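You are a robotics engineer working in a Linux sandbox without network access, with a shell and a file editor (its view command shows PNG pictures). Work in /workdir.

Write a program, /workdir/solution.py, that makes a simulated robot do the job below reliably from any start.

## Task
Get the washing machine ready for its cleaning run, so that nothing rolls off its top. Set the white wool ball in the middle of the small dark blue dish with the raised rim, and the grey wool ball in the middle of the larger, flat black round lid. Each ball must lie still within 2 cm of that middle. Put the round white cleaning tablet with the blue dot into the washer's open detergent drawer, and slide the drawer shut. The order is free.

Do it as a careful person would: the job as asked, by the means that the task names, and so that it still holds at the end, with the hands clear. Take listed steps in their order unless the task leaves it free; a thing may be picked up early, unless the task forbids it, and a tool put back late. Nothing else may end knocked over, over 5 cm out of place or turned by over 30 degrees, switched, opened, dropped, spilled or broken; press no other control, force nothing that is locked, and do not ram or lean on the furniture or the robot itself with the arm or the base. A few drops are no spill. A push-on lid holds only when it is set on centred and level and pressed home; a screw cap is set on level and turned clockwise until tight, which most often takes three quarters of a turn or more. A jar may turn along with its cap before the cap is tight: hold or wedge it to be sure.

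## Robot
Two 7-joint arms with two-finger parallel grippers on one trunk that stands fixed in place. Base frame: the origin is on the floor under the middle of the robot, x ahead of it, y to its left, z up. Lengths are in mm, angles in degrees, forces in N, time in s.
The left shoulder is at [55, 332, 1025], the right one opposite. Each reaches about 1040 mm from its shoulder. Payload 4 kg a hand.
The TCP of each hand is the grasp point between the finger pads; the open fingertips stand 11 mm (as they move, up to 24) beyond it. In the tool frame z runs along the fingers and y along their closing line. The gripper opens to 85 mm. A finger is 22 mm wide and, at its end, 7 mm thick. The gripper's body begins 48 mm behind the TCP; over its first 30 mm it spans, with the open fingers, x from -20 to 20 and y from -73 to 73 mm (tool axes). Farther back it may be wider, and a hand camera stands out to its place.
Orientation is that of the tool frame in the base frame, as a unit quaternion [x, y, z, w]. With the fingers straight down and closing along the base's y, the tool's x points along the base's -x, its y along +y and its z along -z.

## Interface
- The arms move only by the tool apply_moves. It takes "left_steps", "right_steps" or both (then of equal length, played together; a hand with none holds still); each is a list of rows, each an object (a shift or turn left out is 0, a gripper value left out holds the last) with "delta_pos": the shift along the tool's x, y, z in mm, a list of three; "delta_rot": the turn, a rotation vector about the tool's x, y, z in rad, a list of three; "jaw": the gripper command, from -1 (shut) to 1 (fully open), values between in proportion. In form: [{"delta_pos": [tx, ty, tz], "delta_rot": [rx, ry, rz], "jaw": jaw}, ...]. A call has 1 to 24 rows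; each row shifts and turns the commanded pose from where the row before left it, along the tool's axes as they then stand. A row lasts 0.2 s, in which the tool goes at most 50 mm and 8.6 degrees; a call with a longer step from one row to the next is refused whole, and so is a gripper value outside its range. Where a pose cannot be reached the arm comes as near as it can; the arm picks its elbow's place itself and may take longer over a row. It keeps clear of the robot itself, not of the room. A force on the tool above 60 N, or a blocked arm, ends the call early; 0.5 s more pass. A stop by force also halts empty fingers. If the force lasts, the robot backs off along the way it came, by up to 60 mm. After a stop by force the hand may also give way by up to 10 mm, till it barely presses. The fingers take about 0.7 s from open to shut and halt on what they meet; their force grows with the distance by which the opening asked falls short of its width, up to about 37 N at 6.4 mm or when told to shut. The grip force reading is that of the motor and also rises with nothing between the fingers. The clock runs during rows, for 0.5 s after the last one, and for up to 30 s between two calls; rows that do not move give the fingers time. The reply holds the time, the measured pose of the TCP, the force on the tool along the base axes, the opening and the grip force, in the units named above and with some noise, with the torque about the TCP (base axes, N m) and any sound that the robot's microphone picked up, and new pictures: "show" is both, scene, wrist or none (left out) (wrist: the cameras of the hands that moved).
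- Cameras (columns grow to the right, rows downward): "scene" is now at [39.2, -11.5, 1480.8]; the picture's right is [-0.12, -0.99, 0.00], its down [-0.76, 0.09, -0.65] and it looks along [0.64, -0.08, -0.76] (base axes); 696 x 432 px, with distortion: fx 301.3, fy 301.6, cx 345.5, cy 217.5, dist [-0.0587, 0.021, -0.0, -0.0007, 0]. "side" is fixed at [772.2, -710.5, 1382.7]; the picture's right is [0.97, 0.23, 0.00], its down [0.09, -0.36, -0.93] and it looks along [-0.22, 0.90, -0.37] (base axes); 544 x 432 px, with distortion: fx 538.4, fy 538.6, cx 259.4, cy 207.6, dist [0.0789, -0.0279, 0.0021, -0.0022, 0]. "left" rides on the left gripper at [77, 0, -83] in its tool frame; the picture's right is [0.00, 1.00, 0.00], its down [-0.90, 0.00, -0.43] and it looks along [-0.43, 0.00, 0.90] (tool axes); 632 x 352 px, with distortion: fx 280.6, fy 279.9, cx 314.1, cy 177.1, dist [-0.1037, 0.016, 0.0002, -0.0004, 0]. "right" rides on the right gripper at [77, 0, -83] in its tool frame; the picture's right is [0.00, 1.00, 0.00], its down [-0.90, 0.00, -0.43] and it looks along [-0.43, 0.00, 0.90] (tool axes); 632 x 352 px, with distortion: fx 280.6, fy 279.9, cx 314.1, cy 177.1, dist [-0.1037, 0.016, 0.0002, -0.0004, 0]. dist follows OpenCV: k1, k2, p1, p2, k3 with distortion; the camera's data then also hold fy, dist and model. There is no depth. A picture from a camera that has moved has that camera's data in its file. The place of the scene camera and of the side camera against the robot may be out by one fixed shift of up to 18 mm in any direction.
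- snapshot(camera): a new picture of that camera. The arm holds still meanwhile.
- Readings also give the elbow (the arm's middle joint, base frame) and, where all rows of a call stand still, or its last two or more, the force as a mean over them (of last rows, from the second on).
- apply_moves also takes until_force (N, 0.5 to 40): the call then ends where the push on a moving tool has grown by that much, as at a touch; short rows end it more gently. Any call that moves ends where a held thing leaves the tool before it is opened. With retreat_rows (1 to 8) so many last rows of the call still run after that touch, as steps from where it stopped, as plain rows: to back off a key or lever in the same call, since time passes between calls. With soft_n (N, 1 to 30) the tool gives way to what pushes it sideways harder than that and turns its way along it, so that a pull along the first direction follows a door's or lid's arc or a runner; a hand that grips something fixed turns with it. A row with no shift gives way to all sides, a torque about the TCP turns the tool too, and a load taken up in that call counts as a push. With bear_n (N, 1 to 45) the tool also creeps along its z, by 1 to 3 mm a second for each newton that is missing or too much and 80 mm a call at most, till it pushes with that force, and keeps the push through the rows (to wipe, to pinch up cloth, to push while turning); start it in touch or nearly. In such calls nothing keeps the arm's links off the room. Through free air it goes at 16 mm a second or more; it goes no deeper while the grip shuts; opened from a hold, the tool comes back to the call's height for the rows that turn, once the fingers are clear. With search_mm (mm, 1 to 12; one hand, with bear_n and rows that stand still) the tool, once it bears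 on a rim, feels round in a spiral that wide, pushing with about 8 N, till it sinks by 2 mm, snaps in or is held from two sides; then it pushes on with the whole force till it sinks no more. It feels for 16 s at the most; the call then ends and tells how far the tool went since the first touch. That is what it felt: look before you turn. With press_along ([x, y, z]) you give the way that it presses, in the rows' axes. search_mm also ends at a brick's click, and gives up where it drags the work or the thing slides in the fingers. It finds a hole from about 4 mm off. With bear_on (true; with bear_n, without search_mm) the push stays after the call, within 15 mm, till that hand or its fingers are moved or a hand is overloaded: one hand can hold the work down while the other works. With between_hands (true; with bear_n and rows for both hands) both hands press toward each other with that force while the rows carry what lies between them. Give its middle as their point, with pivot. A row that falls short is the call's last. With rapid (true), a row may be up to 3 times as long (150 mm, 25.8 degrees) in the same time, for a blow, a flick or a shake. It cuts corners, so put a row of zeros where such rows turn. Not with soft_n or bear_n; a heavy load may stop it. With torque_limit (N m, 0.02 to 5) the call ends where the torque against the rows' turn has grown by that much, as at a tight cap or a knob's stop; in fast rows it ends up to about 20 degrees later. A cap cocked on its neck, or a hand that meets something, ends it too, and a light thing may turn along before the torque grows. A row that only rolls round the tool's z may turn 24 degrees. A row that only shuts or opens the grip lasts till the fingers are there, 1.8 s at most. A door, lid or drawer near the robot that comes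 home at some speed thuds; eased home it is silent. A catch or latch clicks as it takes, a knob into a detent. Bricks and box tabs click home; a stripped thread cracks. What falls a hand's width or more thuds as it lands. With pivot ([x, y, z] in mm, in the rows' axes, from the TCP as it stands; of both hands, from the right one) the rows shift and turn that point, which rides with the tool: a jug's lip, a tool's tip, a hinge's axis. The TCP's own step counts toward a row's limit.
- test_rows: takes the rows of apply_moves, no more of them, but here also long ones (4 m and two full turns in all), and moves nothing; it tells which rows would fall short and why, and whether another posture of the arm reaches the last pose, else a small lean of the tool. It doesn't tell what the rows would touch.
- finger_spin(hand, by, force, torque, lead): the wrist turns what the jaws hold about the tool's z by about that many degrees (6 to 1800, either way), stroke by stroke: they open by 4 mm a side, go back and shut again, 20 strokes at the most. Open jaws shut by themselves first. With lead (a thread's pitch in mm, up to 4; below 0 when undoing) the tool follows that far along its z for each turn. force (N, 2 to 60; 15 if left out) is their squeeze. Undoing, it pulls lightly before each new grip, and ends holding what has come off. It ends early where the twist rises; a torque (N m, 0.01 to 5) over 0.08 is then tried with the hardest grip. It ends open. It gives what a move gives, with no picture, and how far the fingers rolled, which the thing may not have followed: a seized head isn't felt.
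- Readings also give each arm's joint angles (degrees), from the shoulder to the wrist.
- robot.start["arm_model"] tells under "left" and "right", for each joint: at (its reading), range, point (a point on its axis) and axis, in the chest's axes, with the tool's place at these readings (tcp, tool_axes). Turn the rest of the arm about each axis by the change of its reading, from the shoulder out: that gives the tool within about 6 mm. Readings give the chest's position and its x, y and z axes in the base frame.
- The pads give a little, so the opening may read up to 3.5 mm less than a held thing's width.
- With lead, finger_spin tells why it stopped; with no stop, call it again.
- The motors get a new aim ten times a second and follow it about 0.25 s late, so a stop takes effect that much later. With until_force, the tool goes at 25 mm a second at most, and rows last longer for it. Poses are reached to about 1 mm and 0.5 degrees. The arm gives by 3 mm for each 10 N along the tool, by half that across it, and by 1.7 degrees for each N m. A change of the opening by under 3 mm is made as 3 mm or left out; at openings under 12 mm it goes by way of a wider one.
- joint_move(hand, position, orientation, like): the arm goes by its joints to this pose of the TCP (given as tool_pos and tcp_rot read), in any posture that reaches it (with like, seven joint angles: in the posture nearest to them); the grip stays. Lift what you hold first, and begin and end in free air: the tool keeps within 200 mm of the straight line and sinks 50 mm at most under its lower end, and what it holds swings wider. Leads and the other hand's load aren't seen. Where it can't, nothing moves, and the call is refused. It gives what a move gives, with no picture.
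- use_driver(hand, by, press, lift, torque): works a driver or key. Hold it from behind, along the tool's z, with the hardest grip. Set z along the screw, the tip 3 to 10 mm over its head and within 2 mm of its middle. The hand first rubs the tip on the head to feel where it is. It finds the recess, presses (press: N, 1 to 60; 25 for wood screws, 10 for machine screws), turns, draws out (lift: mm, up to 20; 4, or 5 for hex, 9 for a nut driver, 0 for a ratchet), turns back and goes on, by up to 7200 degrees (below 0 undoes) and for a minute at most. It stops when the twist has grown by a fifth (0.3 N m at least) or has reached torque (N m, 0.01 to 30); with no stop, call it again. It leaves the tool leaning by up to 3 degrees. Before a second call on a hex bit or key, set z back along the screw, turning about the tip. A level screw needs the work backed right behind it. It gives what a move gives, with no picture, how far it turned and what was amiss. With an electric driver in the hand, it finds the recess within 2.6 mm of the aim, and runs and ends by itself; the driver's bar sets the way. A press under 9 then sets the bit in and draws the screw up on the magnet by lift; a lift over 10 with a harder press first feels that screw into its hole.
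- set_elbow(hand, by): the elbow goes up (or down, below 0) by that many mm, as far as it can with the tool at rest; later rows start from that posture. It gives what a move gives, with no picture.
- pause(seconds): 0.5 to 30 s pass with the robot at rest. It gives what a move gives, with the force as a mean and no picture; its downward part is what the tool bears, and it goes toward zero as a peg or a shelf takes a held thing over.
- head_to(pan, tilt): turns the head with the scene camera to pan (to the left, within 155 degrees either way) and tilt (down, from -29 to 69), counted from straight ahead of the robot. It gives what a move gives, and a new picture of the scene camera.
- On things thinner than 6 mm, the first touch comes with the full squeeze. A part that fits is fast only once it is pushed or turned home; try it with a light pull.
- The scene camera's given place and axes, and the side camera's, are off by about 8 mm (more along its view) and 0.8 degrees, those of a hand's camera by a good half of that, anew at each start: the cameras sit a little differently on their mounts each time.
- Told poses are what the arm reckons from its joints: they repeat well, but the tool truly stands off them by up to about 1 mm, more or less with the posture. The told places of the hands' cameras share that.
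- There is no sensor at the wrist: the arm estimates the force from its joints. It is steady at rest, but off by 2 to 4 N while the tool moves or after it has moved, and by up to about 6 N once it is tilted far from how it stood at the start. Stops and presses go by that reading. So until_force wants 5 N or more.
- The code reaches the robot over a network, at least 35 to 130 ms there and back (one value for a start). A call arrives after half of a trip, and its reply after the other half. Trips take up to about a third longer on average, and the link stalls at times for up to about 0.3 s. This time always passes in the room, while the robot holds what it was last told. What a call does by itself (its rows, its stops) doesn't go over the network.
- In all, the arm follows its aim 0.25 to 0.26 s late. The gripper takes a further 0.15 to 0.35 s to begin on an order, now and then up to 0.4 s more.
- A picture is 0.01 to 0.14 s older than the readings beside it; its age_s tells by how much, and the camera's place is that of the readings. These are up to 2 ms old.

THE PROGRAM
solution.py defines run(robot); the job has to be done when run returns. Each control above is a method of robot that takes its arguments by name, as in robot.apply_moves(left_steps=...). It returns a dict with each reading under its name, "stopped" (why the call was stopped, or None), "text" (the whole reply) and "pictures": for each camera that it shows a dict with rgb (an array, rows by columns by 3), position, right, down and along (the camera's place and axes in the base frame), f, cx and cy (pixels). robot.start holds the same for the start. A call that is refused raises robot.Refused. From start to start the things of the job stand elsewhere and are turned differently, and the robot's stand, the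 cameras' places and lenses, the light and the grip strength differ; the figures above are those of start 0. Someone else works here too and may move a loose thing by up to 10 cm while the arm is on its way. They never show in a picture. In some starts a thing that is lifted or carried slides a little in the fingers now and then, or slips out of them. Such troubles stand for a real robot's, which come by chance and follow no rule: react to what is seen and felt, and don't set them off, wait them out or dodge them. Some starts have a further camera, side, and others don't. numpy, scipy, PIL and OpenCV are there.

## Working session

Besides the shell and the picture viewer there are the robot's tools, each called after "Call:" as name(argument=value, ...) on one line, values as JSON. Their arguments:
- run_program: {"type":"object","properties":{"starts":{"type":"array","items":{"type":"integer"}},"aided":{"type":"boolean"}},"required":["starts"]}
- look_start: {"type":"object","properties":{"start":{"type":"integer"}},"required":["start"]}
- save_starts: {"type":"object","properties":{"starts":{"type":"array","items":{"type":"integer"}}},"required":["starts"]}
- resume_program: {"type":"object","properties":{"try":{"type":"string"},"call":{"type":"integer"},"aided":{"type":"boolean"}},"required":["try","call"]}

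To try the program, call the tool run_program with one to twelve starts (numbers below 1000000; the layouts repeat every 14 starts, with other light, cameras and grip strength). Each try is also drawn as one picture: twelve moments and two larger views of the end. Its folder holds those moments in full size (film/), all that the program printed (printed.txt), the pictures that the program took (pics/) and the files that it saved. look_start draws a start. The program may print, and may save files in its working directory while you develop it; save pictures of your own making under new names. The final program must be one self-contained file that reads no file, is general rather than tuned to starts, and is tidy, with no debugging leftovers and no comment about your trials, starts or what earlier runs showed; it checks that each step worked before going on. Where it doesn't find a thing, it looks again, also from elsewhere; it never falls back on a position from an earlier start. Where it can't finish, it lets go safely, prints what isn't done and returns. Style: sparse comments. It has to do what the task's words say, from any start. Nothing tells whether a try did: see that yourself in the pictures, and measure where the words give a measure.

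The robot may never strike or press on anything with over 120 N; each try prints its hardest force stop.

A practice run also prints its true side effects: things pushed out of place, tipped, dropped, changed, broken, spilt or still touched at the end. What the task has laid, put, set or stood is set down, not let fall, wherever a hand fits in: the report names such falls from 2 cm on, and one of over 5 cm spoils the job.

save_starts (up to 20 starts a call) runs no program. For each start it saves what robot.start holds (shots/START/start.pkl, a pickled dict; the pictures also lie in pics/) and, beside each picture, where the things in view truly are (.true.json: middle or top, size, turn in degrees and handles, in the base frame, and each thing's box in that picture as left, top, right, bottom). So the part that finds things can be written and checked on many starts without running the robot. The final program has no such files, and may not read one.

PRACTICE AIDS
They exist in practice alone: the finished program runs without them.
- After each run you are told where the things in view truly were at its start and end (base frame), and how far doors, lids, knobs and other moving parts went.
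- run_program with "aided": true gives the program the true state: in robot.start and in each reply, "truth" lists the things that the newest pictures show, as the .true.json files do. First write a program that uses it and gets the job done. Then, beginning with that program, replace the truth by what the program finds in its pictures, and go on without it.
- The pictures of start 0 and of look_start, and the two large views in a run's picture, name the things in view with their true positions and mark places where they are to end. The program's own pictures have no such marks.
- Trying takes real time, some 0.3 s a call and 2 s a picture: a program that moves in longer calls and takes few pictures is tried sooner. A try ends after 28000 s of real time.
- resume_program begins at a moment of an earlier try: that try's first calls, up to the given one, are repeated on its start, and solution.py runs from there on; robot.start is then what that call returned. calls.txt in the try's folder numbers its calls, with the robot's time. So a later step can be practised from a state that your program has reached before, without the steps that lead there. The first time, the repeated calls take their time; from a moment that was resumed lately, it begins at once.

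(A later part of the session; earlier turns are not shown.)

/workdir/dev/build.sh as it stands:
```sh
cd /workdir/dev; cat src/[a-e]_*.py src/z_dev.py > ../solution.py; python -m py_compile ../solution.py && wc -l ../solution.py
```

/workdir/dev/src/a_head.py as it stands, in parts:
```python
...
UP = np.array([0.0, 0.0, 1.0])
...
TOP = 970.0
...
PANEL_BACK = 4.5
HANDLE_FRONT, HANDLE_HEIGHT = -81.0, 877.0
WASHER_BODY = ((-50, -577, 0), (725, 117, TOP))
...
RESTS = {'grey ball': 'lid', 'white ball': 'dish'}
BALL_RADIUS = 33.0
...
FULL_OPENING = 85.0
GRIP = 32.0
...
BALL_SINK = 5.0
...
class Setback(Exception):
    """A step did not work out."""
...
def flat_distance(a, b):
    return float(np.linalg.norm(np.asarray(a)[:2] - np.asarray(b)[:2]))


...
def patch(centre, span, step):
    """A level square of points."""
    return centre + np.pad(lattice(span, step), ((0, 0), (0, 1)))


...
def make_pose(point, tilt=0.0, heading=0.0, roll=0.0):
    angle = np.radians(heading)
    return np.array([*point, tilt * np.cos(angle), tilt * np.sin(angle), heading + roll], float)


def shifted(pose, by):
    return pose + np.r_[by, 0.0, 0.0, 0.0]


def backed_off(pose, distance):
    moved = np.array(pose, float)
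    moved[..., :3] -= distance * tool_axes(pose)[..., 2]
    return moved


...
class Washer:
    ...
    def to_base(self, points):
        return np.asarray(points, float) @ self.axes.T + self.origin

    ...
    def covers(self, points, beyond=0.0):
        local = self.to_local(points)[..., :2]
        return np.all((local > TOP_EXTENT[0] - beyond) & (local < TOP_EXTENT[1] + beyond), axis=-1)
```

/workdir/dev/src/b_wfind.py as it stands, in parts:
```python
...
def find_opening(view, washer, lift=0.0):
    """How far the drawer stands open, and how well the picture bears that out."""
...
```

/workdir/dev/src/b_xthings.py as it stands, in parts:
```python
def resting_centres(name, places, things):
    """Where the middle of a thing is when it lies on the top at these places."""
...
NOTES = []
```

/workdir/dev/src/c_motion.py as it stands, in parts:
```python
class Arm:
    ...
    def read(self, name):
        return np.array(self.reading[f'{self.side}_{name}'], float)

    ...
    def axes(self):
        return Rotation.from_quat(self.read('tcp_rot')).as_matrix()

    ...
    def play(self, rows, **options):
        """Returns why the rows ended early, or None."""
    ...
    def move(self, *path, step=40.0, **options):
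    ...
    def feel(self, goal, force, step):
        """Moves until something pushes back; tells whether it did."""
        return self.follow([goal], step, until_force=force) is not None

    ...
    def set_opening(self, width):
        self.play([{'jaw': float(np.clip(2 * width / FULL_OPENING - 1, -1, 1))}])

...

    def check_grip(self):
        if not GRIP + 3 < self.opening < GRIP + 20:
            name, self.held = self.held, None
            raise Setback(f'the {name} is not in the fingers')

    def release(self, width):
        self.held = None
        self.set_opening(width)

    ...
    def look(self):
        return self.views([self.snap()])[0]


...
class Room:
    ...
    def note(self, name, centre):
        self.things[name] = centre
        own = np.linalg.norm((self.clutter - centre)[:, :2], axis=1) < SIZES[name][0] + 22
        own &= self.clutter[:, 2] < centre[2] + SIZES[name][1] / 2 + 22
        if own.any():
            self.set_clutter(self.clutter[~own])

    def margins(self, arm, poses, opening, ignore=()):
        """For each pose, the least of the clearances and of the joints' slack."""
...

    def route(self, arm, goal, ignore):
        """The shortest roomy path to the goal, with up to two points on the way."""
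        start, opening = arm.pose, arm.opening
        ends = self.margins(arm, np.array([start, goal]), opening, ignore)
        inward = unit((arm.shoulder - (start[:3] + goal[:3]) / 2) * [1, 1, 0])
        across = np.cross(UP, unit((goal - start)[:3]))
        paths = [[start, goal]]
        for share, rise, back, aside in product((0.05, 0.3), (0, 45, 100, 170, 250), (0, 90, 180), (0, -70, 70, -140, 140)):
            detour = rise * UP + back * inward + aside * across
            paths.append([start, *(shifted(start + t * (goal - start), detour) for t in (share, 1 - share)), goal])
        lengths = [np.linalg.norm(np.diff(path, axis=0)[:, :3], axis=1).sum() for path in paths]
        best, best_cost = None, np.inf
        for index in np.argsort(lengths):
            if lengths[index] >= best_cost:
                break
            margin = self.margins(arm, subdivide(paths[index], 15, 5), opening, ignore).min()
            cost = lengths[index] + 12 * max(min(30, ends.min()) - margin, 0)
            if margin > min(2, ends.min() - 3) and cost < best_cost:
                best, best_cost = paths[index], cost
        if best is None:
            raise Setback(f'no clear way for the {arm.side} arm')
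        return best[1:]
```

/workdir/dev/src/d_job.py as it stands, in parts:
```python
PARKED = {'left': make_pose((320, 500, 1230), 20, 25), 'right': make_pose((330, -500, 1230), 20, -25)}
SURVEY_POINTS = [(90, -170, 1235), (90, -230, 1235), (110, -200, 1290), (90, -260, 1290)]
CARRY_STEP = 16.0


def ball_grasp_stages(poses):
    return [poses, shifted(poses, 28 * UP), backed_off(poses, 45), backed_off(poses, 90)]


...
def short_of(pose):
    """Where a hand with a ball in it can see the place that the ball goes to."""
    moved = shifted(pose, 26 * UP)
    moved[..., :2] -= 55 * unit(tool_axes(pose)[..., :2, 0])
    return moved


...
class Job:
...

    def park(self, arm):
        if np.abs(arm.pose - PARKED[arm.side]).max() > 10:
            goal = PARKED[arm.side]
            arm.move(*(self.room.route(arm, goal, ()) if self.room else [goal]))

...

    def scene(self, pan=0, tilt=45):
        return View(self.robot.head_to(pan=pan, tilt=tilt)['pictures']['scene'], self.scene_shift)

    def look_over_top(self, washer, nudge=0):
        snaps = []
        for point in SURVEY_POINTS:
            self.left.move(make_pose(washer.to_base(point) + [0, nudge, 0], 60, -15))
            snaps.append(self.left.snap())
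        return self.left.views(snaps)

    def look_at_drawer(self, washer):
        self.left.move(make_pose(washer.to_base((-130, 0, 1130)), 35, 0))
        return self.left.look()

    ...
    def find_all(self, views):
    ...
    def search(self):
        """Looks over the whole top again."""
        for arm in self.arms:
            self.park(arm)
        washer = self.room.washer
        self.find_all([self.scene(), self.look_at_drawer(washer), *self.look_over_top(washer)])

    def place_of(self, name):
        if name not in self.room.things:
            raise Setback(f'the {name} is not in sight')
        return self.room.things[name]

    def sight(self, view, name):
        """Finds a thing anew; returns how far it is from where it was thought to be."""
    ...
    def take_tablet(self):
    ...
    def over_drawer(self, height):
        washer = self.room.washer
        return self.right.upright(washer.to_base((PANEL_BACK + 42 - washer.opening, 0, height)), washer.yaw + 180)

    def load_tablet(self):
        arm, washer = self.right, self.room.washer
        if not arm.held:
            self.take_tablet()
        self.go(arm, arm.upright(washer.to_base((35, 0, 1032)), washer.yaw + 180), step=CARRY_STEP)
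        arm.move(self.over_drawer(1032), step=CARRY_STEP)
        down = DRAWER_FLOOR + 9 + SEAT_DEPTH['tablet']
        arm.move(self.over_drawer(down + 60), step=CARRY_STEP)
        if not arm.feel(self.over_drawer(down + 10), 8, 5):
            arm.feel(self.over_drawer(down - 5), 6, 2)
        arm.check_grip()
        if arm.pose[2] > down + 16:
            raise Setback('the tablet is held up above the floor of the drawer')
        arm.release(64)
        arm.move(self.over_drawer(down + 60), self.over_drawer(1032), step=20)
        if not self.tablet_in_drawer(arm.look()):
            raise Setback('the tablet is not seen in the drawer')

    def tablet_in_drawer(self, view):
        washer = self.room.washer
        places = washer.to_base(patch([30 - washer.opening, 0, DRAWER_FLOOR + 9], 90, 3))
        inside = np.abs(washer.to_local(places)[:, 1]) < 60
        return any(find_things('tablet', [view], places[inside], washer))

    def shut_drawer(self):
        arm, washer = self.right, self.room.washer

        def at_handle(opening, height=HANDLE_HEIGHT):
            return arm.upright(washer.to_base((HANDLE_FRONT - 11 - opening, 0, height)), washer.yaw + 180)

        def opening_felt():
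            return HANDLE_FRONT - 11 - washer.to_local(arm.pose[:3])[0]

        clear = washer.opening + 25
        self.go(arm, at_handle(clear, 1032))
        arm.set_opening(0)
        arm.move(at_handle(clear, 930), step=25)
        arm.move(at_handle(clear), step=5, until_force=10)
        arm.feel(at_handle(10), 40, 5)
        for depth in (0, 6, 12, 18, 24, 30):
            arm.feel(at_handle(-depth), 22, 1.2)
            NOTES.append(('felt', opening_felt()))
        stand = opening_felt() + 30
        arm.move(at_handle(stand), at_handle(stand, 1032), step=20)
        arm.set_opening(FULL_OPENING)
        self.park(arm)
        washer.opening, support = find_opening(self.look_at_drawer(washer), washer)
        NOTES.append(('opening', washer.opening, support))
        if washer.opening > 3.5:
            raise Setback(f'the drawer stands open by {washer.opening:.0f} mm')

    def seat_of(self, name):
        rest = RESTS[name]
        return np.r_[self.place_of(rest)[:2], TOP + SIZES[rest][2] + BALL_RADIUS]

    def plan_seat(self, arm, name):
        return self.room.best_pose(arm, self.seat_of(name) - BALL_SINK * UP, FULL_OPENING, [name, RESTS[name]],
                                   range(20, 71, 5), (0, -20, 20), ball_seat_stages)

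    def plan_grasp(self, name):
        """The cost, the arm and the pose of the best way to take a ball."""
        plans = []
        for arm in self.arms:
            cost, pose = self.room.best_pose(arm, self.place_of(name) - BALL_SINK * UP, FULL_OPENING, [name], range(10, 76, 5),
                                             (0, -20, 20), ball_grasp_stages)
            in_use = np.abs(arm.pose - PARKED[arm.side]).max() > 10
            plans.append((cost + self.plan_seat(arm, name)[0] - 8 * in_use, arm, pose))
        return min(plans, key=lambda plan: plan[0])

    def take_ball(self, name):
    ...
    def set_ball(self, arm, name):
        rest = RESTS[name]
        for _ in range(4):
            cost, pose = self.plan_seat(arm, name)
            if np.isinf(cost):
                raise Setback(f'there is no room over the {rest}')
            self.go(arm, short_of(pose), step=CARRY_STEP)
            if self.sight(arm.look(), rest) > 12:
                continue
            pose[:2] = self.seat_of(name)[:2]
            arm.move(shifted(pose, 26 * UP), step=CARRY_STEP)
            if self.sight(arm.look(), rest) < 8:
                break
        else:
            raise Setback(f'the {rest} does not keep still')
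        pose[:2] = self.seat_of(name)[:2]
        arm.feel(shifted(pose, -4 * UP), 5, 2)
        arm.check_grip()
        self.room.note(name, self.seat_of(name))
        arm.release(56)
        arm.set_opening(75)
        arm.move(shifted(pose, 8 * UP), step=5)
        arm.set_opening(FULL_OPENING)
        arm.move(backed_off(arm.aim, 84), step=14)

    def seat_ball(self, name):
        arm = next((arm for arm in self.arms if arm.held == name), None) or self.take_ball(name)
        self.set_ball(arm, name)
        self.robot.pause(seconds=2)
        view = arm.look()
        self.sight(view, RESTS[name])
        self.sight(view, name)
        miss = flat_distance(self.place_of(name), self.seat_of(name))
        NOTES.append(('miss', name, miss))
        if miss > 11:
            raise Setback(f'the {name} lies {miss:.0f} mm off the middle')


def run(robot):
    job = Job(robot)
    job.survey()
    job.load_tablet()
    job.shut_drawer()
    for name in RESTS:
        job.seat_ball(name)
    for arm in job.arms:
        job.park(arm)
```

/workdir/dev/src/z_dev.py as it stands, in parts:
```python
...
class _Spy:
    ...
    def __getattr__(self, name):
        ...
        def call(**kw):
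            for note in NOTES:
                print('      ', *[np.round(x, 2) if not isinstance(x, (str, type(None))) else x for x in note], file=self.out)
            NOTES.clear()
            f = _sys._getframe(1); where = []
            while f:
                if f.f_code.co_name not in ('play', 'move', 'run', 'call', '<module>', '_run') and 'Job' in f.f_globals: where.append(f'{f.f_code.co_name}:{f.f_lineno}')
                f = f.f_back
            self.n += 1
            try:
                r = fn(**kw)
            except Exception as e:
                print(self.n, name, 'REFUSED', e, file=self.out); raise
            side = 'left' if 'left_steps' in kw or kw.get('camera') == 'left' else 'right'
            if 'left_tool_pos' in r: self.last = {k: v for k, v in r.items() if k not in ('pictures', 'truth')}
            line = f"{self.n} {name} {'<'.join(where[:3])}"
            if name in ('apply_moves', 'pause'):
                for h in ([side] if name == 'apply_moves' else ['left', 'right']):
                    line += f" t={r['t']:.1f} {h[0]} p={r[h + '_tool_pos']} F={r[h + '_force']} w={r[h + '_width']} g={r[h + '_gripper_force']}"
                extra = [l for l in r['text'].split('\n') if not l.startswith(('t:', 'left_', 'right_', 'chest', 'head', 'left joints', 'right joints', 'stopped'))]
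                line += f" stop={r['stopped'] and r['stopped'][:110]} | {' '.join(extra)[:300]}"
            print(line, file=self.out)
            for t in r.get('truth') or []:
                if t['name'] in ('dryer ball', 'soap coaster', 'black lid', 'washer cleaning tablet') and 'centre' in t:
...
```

View /workdir/dev/m0.png

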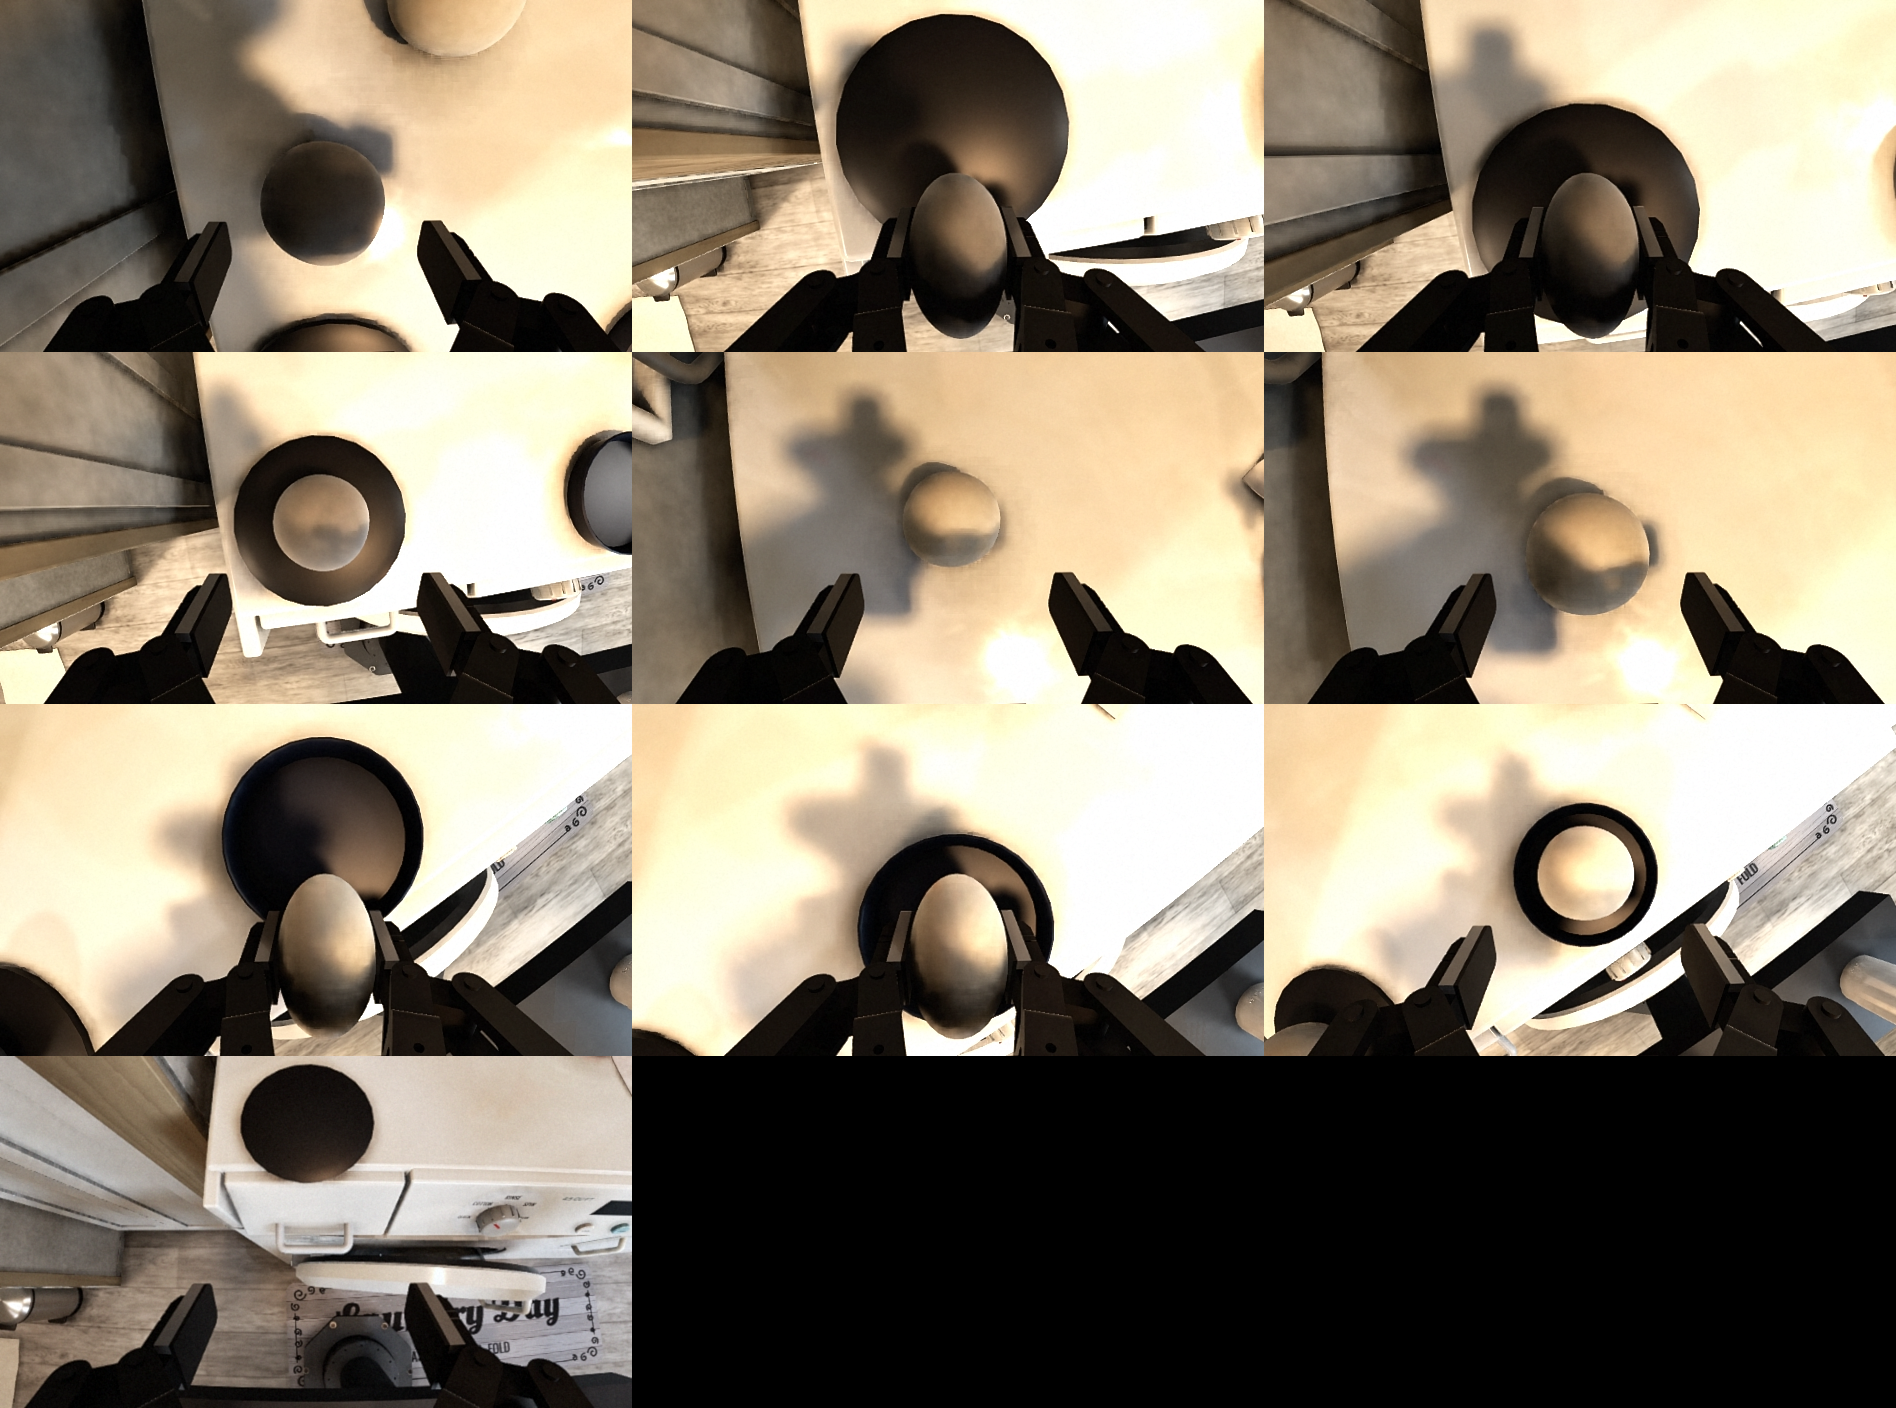

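```bash
cd /workdir/dev; python - <<'EOF'
p='src/a_head.py';s=open(p).read()
s=s.replace("HANDLE_FRONT, HANDLE_HEIGHT = -81.0","HANDLE_FRONT, HANDLE_HEIGHT = -79.5")
open(p,'w').write(s)
p='src/c_motion.py';s=open(p).read()
a=s.index("    def check_grip");b=s.index("    def release")
s=s[:a]+'''    def holds(self):
        return self.held is not None and GRIP + 3 < self.opening < GRIP + 20

    def check_grip(self):
        if not self.holds():
            raise Setback(f'the {self.held} is not in the fingers')

'''+s[b:]
open(p,'w').write(s)
p='src/d_job.py';s=open(p).read()
s=s.replace("CARRY_STEP = 16.0\n","CARRY_STEP = 16.0\nCARRY_HEIGHT = 1032.0\n").replace("1032)","CARRY_HEIGHT)")
s=s.replace('''        for depth in (0, 6, 12, 18, 24, 30):
            arm.feel(at_handle(-depth), 22, 1.2)
            NOTES.append(('felt', opening_felt()))
        stand = opening_felt() + 30
        arm.move(at_handle(stand), at_handle(stand, CARRY_HEIGHT), step=20)
        arm.set_opening(FULL_OPENING)
        self.park(arm)
        washer.opening, support = find_opening(self.look_at_drawer(washer), washer)
        NOTES.append(('opening', washer.opening, support))
        if washer.opening > 3.5:
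            raise Setback(f'the drawer stands open by {washer.opening:.0f} mm')
''','''        for force in (22, 40):
            home = arm.feel(at_handle(-45), force, 1.6) and opening_felt() < 4.5
            if home:
                break
        felt = max(opening_felt(), 0)
        NOTES.append(('felt', opening_felt()))
        arm.move(at_handle(felt + 30), at_handle(felt + 30, CARRY_HEIGHT), step=20)
        arm.set_opening(FULL_OPENING)
        self.park(arm)
        seen, support = find_opening(self.look_at_drawer(washer), washer)
        NOTES.append(('opening', seen, support))
        washer.opening = seen if seen > felt + 16 and support > 0.5 else felt
        if not home or washer.opening > felt:
            raise Setback(f'the drawer stands open by {washer.opening:.0f} mm')
''')
s=s.replace("        self.find_all([self.scene(), self.look_at_drawer(washer), *self.look_over_top(washer)])\n",
'''        scene, front = self.scene(), self.look_at_drawer(washer)
        if 'tablet' not in self.done and self.tablet_in_drawer(front):
            self.done.add('tablet')
        self.find_all([scene, front, *self.look_over_top(washer)])
''')
s=s.replace('''    def look_over_top(self, washer, nudge=0):
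        snaps = []
        for point in SURVEY_POINTS:
            self.left.move(make_pose(washer.to_base(point) + [0, nudge, 0], 60, -15))
''','''    def look_over_top(self, washer):
        snaps = []
        for point in SURVEY_POINTS:
            self.travel(self.left, make_pose(washer.to_base(point), 60, -15))
''')
s=s.replace("        self.left.move(make_pose(washer.to_base((-130, 0, 1130)), 35, 0))","        self.travel(self.left, make_pose(washer.to_base((-130, 0, 1130)), 35, 0))")
a=s.index("    def park");b=s.index("    def scene")
s=s[:a]+'''    def travel(self, arm, goal, step=40.0):
        arm.move(*(self.room.route(arm, goal) if self.room else [goal]), step=step)

    def park(self, arm):
        if not is_parked(arm):
            self.travel(arm, PARKED[arm.side])

    def go(self, arm, goal):
        self.park(self.left if arm is self.right else self.right)
        self.travel(arm, goal, CARRY_STEP if arm.held else 40.0)

'''+s[b:]
s=s.replace(", step=CARRY_STEP)\n        arm.move(self.over_drawer(CARRY",")\n        arm.move(self.over_drawer(CARRY").replace("self.go(arm, short_of(pose), step=CARRY_STEP)","self.go(arm, short_of(pose))")
s=s.replace("def ball_grasp_stages","def is_parked(arm):\n    return np.abs(arm.pose - PARKED[arm.side]).max() < 10\n\n\ndef ball_grasp_stages")
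s=s.replace('''            in_use = np.abs(arm.pose - PARKED[arm.side]).max() > 10
            plans.append((cost + self.plan_seat(arm, name)[0] - 8 * in_use, arm, pose))''','''            plans.append((cost + self.plan_seat(arm, name)[0] + 8 * is_parked(arm), arm, pose))''')
s=s.replace('''        if not arm.held:
            self.take_tablet()
''','''        self.take_tablet()
''')
a=s.index("        pose[:2] = self.seat_of(name)[:2]\n        arm.feel")
s=s[:a]+'''        pose[:2] = self.seat_of(name)[:2]
        self.leave(arm, pose)

    def leave(self, arm, pose):
        """Lowers what the hand holds to the pose, lets go and draws back."""
        name = arm.held
        arm.feel(shifted(pose, -4 * UP), 6, 2)
        arm.check_grip()
        self.room.note(name, resting_centres(name, pose, self.room.things)[0])
        arm.release(56)
        if name in RESTS:
            arm.set_opening(75)
            arm.move(shifted(pose, 8 * UP), step=5)
            arm.set_opening(FULL_OPENING)
        arm.move(backed_off(arm.aim, 84), step=14)

    def offset_in(self, view, name):
        self.sight(view, RESTS[name])
        self.sight(view, name)
        NOTES.append(('miss', name, flat_distance(self.place_of(name), self.seat_of(name))))
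        return flat_distance(self.place_of(name), self.seat_of(name))

    def seat_ball(self, name):
        if flat_distance(self.place_of(name), self.seat_of(name)) < 30:
            _, arm, pose = self.plan_grasp(name)
            self.go(arm, backed_off(pose, 90))
        else:
            arm = self.move_ball(name)
        for _ in range(3):
            before = self.place_of(name)
            self.robot.pause(seconds=2)
            if self.offset_in(arm.look(), name) > SEAT_TOLERANCE:
                arm = self.move_ball(name)
            elif flat_distance(before, self.place_of(name)) < 5:
                return
        raise Setback(f'the {name} does not stay in the middle')

    def move_ball(self, name):
        arm = self.take_ball(name)
        self.set_ball(arm, name)
        return arm

    def put_down(self, arm):
        """Leaves what the hand holds on the nearest free spot of the top."""
        washer, name = self.room.washer, arm.held
        places = patch(np.r_[arm.pose[:2], TOP + BALL_RADIUS - BALL_SINK], 400, 20)
        places = places[washer.covers(places, -60)]
        for place in places[np.argsort(np.linalg.norm(places - arm.pose[:3], axis=1))]:
            pose = np.r_[place, arm.pose[3:]]
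            if self.room.margins(arm, np.array(ball_grasp_stages(pose)), FULL_OPENING).min() > 10:
                self.go(arm, shifted(pose, 30 * UP))
                self.leave(arm, pose if name in RESTS else shifted(pose, -3.5 * UP))
                return
        raise Setback(f'there is no free spot for the {name}')

    def withdraw(self):
        """Empties the hands and takes them out of the way."""
        for arm in self.arms:
            arm.play([{}, {}])
            if not arm.holds():
                arm.release(max(arm.opening, 75 if arm.held in RESTS else 60))
            if arm.pose[2] < CARRY_HEIGHT + 30:
                rise = max(CARRY_HEIGHT - arm.pose[2], 5 if arm.held else 70)
                arm.move(backed_off(arm.pose, min(rise / -arm.axes[2, 2], 160)), step=CARRY_STEP)
            if arm.held:
                self.put_down(arm)
            arm.set_opening(FULL_OPENING)
        for arm in self.arms:
            self.park(arm)

    def review(self):
        """With the hands clear, takes back each ball that the head does not see in its place."""
        self.withdraw()
        view = self.scene()
        for name in self.done & set(RESTS):
            self.done.discard(name)
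            if self.attempt(self.offset_in, view, name) and flat_distance(self.place_of(name), self.seat_of(name)) < 14:
                self.done.add(name)

    def attempt(self, step, *arguments):
        try:
            step(*arguments)
        except (Setback, self.robot.Refused) as trouble:
            print(f'Setback: {trouble}')
            return False
        return True

    def finish(self, goal, step, *arguments):
        for _ in range(3):
            if goal in self.done:
                return
            if self.attempt(step, *arguments):
                self.done.add(goal)
            elif self.attempt(self.withdraw):
                self.attempt(self.search)

    def work(self):
        if not any(self.attempt(self.survey) for _ in range(3)):
            return
        for _ in range(2):
            self.finish('tablet', self.load_tablet)
            if 'tablet' in self.done:
                self.finish('drawer', self.shut_drawer)
            for name in RESTS:
                self.finish(name, self.seat_ball, name)
            self.attempt(self.review)
            if self.done == set(GOALS):
                return


def run(robot):
    job = Job(robot)
    job.work()
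    missing = [text for goal, text in GOALS.items() if goal not in job.done]
    print('Not done: ' + '; '.join(missing) if missing else 'The washer is ready.')
'''
s=s.replace("CARRY_HEIGHT = 1032.0\n","""CARRY_HEIGHT = 1032.0
SEAT_TOLERANCE = 11.0
GOALS = {'tablet': 'tablet in the drawer', 'drawer': 'drawer shut',
         'grey ball': 'grey ball on the lid', 'white ball': 'white ball in the dish'}
""")
open(p,'w').write(s)
p='src/c_motion.py';s=open(p).read()
s=s.replace("def route(self, arm, goal, ignore):","def route(self, arm, goal):").replace("np.array([start, goal]), opening, ignore)","np.array([start, goal]), opening)").replace("15, 5), opening, ignore)","15, 5), opening)")
open(p,'w').write(s)
p='src/z_dev.py';s=open(p).read()
s=s.replace("('play', 'move', 'run', 'call', '<module>', '_run')","('play', 'move', 'follow', 'travel', 'go', 'snap', 'look', 'run', 'call', '<module>', '_run', 'attempt', 'finish', 'work', '<genexpr>')").replace('line = f"{self.n} {name} {','line = f"{self.n} {name[:5]} {')
open(p,'w').write(s)
EOF
sh build.sh
```

```text
1187 ../solution.py
```

Call:
run_program(starts=[1,2,3,4,7,11], aided=true)

```text
start 1: the program ran to its end; ended at 174 s after 96 calls; force stops 0; side effects: none; picture: runs/009_start1/film.png
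truly, at the start (base frame, mm): dryer ball middle [907.0, -40.0, 1003.0], turned 89.0 degrees; soap coaster middle [589.0, -39.0, 979.0], turned -56.0 degrees; dryer ball middle [851.0, 219.0, 1003.0], turned -80.0 degrees; black lid middle [663.0, 185.0, 976.0], turned 74.0 degrees; washer cleaning tablet middle [586.0, -332.0, 979.0], turned -83.0 degrees; detergent drawer top [520.0, 177.0, 868.0], turned 0.0 degrees; detergent drawer middle [445.0, 177.0, 894.0], slid to 125.0 (shut 0.0, open 170.0); wash program dial middle [491.0, -57.0, 911.0], turned to 50.0 degrees (shut 0.0, open 200.0); washer power button middle [489.0, -217.0, 881.0], slid to -0.0 (shut 0.0, open 4.0); stain spray trigger middle [751.0, -150.0, 1150.0], turned to -0.0 degrees (shut 0.0, open 20.0); washer start button middle [489.0, -282.0, 881.0], slid to -0.0 (shut 0.0, open 4.0); stain spray middle [740.0, -180.0, 1083.0], turned -110.0 degrees
truly, at the end (base frame, mm): dryer ball middle [592.0, -42.0, 1007.0], turned 82.0 degrees; soap coaster middle [589.0, -39.0, 979.0], turned -56.0 degrees; dryer ball middle [667.0, 183.0, 1015.0], turned -86.0 degrees; black lid middle [663.0, 185.0, 976.0], turned 74.0 degrees; washer cleaning tablet middle [579.0, 175.0, 876.0], turned -22.0 degrees; detergent drawer middle [570.0, 177.0, 894.0], slid to 0.0 (shut 0.0, open 170.0); washer start button middle [489.0, -282.0, 881.0], slid to -0.0 (shut 0.0, open 4.0)
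truly, parts that move: detergent drawer slides from 0 (shut) to 170 (open) mm: 125 at the start, -0 to 125 on the way, 0 at the end; wash program dial turns from 0 (shut) to 200 (open) degrees: 50 at the start, 50 to 50 on the way, 50 at the end; washer power button slides from 0 (shut) to 4 (open) mm: -0 at the start, -0 to -0 on the way, -0 at the end; stain spray trigger turns from 0 (shut) to 20 (open) degrees: -0 at the start, -0 to -0 on the way, -0 at the end; washer start button slides from 0 (shut) to 4 (open) mm: -0 at the start, -0 to -0 on the way, -0 at the end; washer door turns from 0 (shut) to 125 (open) degrees: 4.5 at the start, 4.5 to 4.5 on the way, 4.5 at the end; washer hot valve turns from 0 (shut) to 90 (open) degrees: 90 at the start, 90 to 90 on the way, 90 at the end; washer cold valve turns from 0 (shut) to 90 (open) degrees: 90 at the start, 90 to 90 on the way, 90 at the end
The washer is ready.

start 2: the program ran to its end; ended at 228 s after 133 calls; force stops 0; side effects: none; picture: runs/009_start2/film.png
truly, at the start (base frame, mm): dryer ball middle [937.0, -27.0, 1003.0], turned -119.0 degrees; soap coaster middle [542.0, -2.0, 979.0], turned 84.0 degrees; dryer ball middle [961.0, 195.0, 1003.0], turned 33.0 degrees; black lid middle [555.0, 235.0, 976.0], turned 1.0 degrees; washer cleaning tablet middle [537.0, -207.0, 979.0], turned 121.0 degrees; detergent drawer top [470.0, 227.0, 868.0], turned 0.0 degrees; detergent drawer middle [395.0, 227.0, 894.0], slid to 125.0 (shut 0.0, open 170.0); wash program dial middle [441.0, -7.0, 911.0], turned to 50.0 degrees (shut 0.0, open 200.0); washer power button middle [439.0, -167.0, 881.0], slid to -0.0 (shut 0.0, open 4.0); stain spray trigger middle [701.0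, -100.0, 1150.0], turned to -0.0 degrees (shut 0.0, open 20.0); washer start button middle [439.0, -232.0, 881.0], slid to -0.0 (shut 0.0, open 4.0); stain spray middle [690.0, -130.0, 1083.0], turned -110.0 degrees
truly, at the end (base frame, mm): dryer ball middle [549.0, 1.0, 1007.0], turned -74.0 degrees; soap coaster middle [542.0, -2.0, 979.0], turned 84.0 degrees; dryer ball middle [560.0, 233.0, 1015.0], turned 30.0 degrees; black lid middle [555.0, 236.0, 976.0], turned 2.0 degrees; washer cleaning tablet middle [530.0, 226.0, 876.0], turned 167.0 degrees; detergent drawer middle [520.0, 227.0, 894.0], slid to 0.0 (shut 0.0, open 170.0)
truly, parts that move: detergent drawer slides from 0 (shut) to 170 (open) mm: 125 at the start, -0 to 125 on the way, 0 at the end; wash program dial turns from 0 (shut) to 200 (open) degrees: 50 at the start, 50 to 50 on the way, 50 at the end; washer power button slides from 0 (shut) to 4 (open) mm: -0 at the start, -0 to -0 on the way, -0 at the end; stain spray trigger turns from 0 (shut) to 20 (open) degrees: -0 at the start, -0 to -0 on the way, -0 at the end; washer start button slides from 0 (shut) to 4 (open) mm: -0 at the start, -0 to -0 on the way, -0 at the end; washer door turns from 0 (shut) to 125 (open) degrees: 4.5 at the start, 4.5 to 4.5 on the way, 4.5 at the end; washer hot valve turns from 0 (shut) to 90 (open) degrees: 90 at the start, 90 to 90 on the way, 90 at the end; washer cold valve turns from 0 (shut) to 90 (open) degrees: 90 at the start, 90 to 90 on the way, 90 at the end
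Setback: the grey ball is not in the fingers
The washer is ready.

start 3: the program ran to its end; ended at 356 s after 226 calls; force stops 0; side effects: none; picture: runs/009_start3/film.png
truly, at the start (base frame, mm): dryer ball middle [803.0, -101.0, 1003.0], turned -45.0 degrees; soap coaster middle [560.0, -34.0, 979.0], turned 4.0 degrees; dryer ball middle [779.0, 229.0, 1003.0], turned -130.0 degrees; black lid middle [626.0, 199.0, 976.0], turned -175.0 degrees; washer cleaning tablet middle [556.0, -167.0, 979.0], turned -73.0 degrees; detergent drawer top [470.0, 177.0, 868.0], turned 0.0 degrees; detergent drawer middle [395.0, 177.0, 894.0], slid to 125.0 (shut 0.0, open 170.0); wash program dial middle [441.0, -57.0, 911.0], turned to 50.0 degrees (shut 0.0, open 200.0); stain spray trigger middle [701.0, -150.0, 1150.0], turned to -0.0 degrees (shut 0.0, open 20.0); washer power button middle [439.0, -217.0, 881.0], slid to -0.0 (shut 0.0, open 4.0); stain spray middle [690.0, -180.0, 1083.0], turned -110.0 degrees; washer start button middle [439.0, -282.0, 881.0], slid to -0.0 (shut 0.0, open 4.0)
truly, at the end (base frame, mm): dryer ball middle [566.0, -37.0, 1007.0], turned -38.0 degrees; soap coaster middle [559.0, -35.0, 979.0], turned 4.0 degrees; dryer ball middle [628.0, 199.0, 1015.0], turned -144.0 degrees; black lid middle [627.0, 202.0, 976.0], turned -175.0 degrees; washer cleaning tablet middle [532.0, 175.0, 876.0], turned -31.0 degrees; detergent drawer middle [520.0, 177.0, 894.0], slid to 0.0 (shut 0.0, open 170.0); washer start button middle [439.0, -282.0, 881.0], slid to -0.0 (shut 0.0, open 4.0)
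truly, parts that move: detergent drawer slides from 0 (shut) to 170 (open) mm: 125 at the start, -0 to 125 on the way, 0 at the end; wash program dial turns from 0 (shut) to 200 (open) degrees: 50 at the start, 50 to 50 on the way, 50 at the end; stain spray trigger turns from 0 (shut) to 20 (open) degrees: -0 at the start, -0 to -0 on the way, -0 at the end; washer power button slides from 0 (shut) to 4 (open) mm: -0 at the start, -0 to -0 on the way, -0 at the end; washer start button slides from 0 (shut) to 4 (open) mm: -0 at the start, -0 to -0 on the way, -0 at the end; washer door turns from 0 (shut) to 125 (open) degrees: 4.5 at the start, 4.5 to 4.5 on the way, 4.5 at the end; washer hot valve turns from 0 (shut) to 90 (open) degrees: 90 at the start, 90 to 90 on the way, 90 at the end; washer cold valve turns from 0 (shut) to 90 (open) degrees: 90 at the start, 90 to 90 on the way, 90 at the end
Setback: the dish is not where it was
Setback: the dish is not where it was
Setback: the dish is not where it was
Setback: the dish is not where it was
Setback: the dish is not where it was
Setback: the dish is not where it was
Not done: white ball in the dish

start 4: the program ran to its end; ended at 189 s after 102 calls; force stops 0; side effects: none; picture: runs/009_start4/film.png
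truly, at the start (base frame, mm): dryer ball middle [892.0, -153.0, 1003.0], turned 80.0 degrees; soap coaster middle [520.0, -77.0, 979.0], turned -169.0 degrees; dryer ball middle [813.0, 120.0, 1003.0], turned -78.0 degrees; black lid middle [557.0, 217.0, 976.0], turned -75.0 degrees; washer cleaning tablet middle [543.0, -344.0, 979.0], turned -150.0 degrees; detergent drawer top [470.0, 177.0, 868.0], turned 0.0 degrees; detergent drawer middle [395.0, 177.0, 894.0], slid to 125.0 (shut 0.0, open 170.0); wash program dial middle [441.0, -57.0, 911.0], turned to 50.0 degrees (shut 0.0, open 200.0); washer start button middle [439.0, -282.0, 881.0], slid to -0.0 (shut 0.0, open 4.0)
truly, at the end (base frame, mm): dryer ball middle [523.0, -75.0, 1007.0], turned 134.0 degrees; soap coaster middle [521.0, -79.0, 979.0], turned -169.0 degrees; dryer ball middle [562.0, 215.0, 1015.0], turned -75.0 degrees; black lid middle [557.0, 217.0, 976.0], turned -75.0 degrees; washer cleaning tablet middle [529.0, 174.0, 876.0], turned -93.0 degrees; detergent drawer middle [520.0, 177.0, 894.0], slid to 0.0 (shut 0.0, open 170.0); washer start button middle [439.0, -282.0, 881.0], slid to -0.0 (shut 0.0, open 4.0)
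truly, parts that move: detergent drawer slides from 0 (shut) to 170 (open) mm: 125 at the start, -0 to 125 on the way, 0 at the end; wash program dial turns from 0 (shut) to 200 (open) degrees: 50 at the start, 50 to 50 on the way, 50 at the end; washer start button slides from 0 (shut) to 4 (open) mm: -0 at the start, -0 to -0 on the way, -0 at the end; stain spray trigger turns from 0 (shut) to 20 (open) degrees: -0 at the start, -0 to -0 on the way, -0 at the end; washer power button slides from 0 (shut) to 4 (open) mm: -0 at the start, -0 to -0 on the way, -0 at the end; washer door turns from 0 (shut) to 125 (open) degrees: 4.5 at the start, 4.5 to 4.5 on the way, 4.5 at the end; washer hot valve turns from 0 (shut) to 90 (open) degrees: 90 at the start, 90 to 90 on the way, 90 at the end; washer cold valve turns from 0 (shut) to 90 (open) degrees: 90 at the start, 90 to 90 on the way, 90 at the end
The washer is ready.

start 7: the program ran to its end; ended at 334 s after 223 calls; force stops 0; side effects: none; picture: runs/009_start7/film.png
truly, at the start (base frame, mm): dryer ball middle [924.0, -170.0, 1003.0], turned -77.0 degrees; soap coaster middle [800.0, -30.0, 979.0], turned -114.0 degrees; dryer ball middle [797.0, 141.0, 1003.0], turned -98.0 degrees; black lid middle [539.0, 185.0, 976.0], turned -3.0 degrees; washer cleaning tablet middle [565.0, -62.0, 979.0], turned -42.0 degrees; detergent drawer top [470.0, 177.0, 868.0], turned 0.0 degrees; detergent drawer middle [395.0, 177.0, 894.0], slid to 125.0 (shut 0.0, open 170.0); wash program dial middle [441.0, -57.0, 911.0], turned to 50.0 degrees (shut 0.0, open 200.0); washer start button middle [439.0, -282.0, 881.0], slid to -0.0 (shut 0.0, open 4.0)
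truly, at the end (base frame, mm): dryer ball middle [924.0, -170.0, 1003.0], turned -77.0 degrees; soap coaster middle [800.0, -30.0, 979.0], turned -114.0 degrees; dryer ball middle [543.0, 186.0, 1015.0], turned -100.0 degrees; black lid middle [539.0, 185.0, 976.0], turned -3.0 degrees; washer cleaning tablet middle [529.0, 179.0, 876.0], turned -64.0 degrees; detergent drawer middle [520.0, 177.0, 894.0], slid to 0.0 (shut 0.0, open 170.0); washer start button middle [439.0, -282.0, 881.0], slid to -0.0 (shut 0.0, open 4.0)
truly, parts that move: detergent drawer slides from 0 (shut) to 170 (open) mm: 125 at the start, -0 to 125 on the way, 0 at the end; wash program dial turns from 0 (shut) to 200 (open) degrees: 50 at the start, 50 to 50 on the way, 50 at the end; washer start button slides from 0 (shut) to 4 (open) mm: -0 at the start, -0 to -0 on the way, -0 at the end; stain spray trigger turns from 0 (shut) to 20 (open) degrees: -0 at the start, -0 to -0 on the way, -0 at the end; washer power button slides from 0 (shut) to 4 (open) mm: -0 at the start, -0 to -0 on the way, -0 at the end; washer door turns from 0 (shut) to 125 (open) degrees: 4.5 at the start, 4.5 to 4.5 on the way, 4.5 at the end; washer hot valve turns from 0 (shut) to 90 (open) degrees: 90 at the start, 90 to 90 on the way, 90 at the end; washer cold valve turns from 0 (shut) to 90 (open) degrees: 90 at the start, 90 to 90 on the way, 90 at the end
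Setback: the right arm was stopped: stopped in row 11 (right hand): the held thing left the tool; the commanded pose is now the measured one
Setback: there is no room to take the white ball
Setback: there is no room to take the white ball
Setback: there is no room to take the white ball
Setback: there is no room to take the white ball
Setback: there is no room to take the white ball
Setback: there is no room to take the white ball
Not done: white ball in the dish

start 11: the program ran to its end; ended at 379 s after 245 calls; force stops 0; side effects: none; picture: runs/009_start11/film.png
truly, at the start (base frame, mm): dryer ball middle [974.0, -77.0, 1003.0], turned 83.0 degrees; soap coaster middle [806.0, -83.0, 979.0], turned 176.0 degrees; dryer ball middle [759.0, 187.0, 1003.0], turned -16.0 degrees; black lid middle [597.0, 158.0, 976.0], turned -130.0 degrees; washer cleaning tablet middle [536.0, -351.0, 979.0], turned -126.0 degrees; detergent drawer top [470.0, 177.0, 868.0], turned 0.0 degrees; detergent drawer middle [395.0, 177.0, 894.0], slid to 125.0 (shut 0.0, open 170.0); wash program dial middle [441.0, -57.0, 911.0], turned to 50.0 degrees (shut 0.0, open 200.0); washer power button middle [439.0, -217.0, 881.0], slid to -0.0 (shut 0.0, open 4.0); stain spray trigger middle [701.0, -150.0, 1150.0], turned to -0.0 degrees (shut 0.0, open 20.0); washer start button middle [439.0, -282.0, 881.0], slid to -0.0 (shut 0.0, open 4.0); stain spray middle [690.0, -180.0, 1083.0], turned -110.0 degrees
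truly, at the end (base frame, mm): dryer ball middle [717.0, -57.0, 1003.0], turned 62.0 degrees; soap coaster middle [806.0, -83.0, 979.0], turned 176.0 degrees; dryer ball middle [596.0, 159.0, 1015.0], turned -21.0 degrees; black lid middle [597.0, 158.0, 976.0], turned -130.0 degrees; washer cleaning tablet middle [532.0, 179.0, 876.0], turned -77.0 degrees; detergent drawer middle [520.0, 177.0, 894.0], slid to 0.0 (shut 0.0, open 170.0); washer start button middle [439.0, -282.0, 881.0], slid to -0.0 (shut 0.0, open 4.0)
truly, parts that move: detergent drawer slides from 0 (shut) to 170 (open) mm: 125 at the start, -0 to 125 on the way, 0 at the end; wash program dial turns from 0 (shut) to 200 (open) degrees: 50 at the start, 50 to 50 on the way, 50 at the end; washer power button slides from 0 (shut) to 4 (open) mm: -0 at the start, -0 to -0 on the way, -0 at the end; stain spray trigger turns from 0 (shut) to 20 (open) degrees: -0 at the start, -0 to -0 on the way, -0 at the end; washer start button slides from 0 (shut) to 4 (open) mm: -0 at the start, -0 to -0 on the way, -0 at the end; washer door turns from 0 (shut) to 125 (open) degrees: 4.5 at the start, 4.5 to 4.5 on the way, 4.5 at the end; washer hot valve turns from 0 (shut) to 90 (open) degrees: 90 at the start, 90 to 90 on the way, 90 at the end; washer cold valve turns from 0 (shut) to 90 (open) degrees: 90 at the start, 90 to 90 on the way, 90 at the end
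Setback: the dish is not where it was
Setback: the dish is not where it was
Setback: the white ball is not where it was
Setback: the white ball is not where it was
Setback: the white ball is not where it was
Setback: the white ball is not where it was
Not done: white ball in the dish
```

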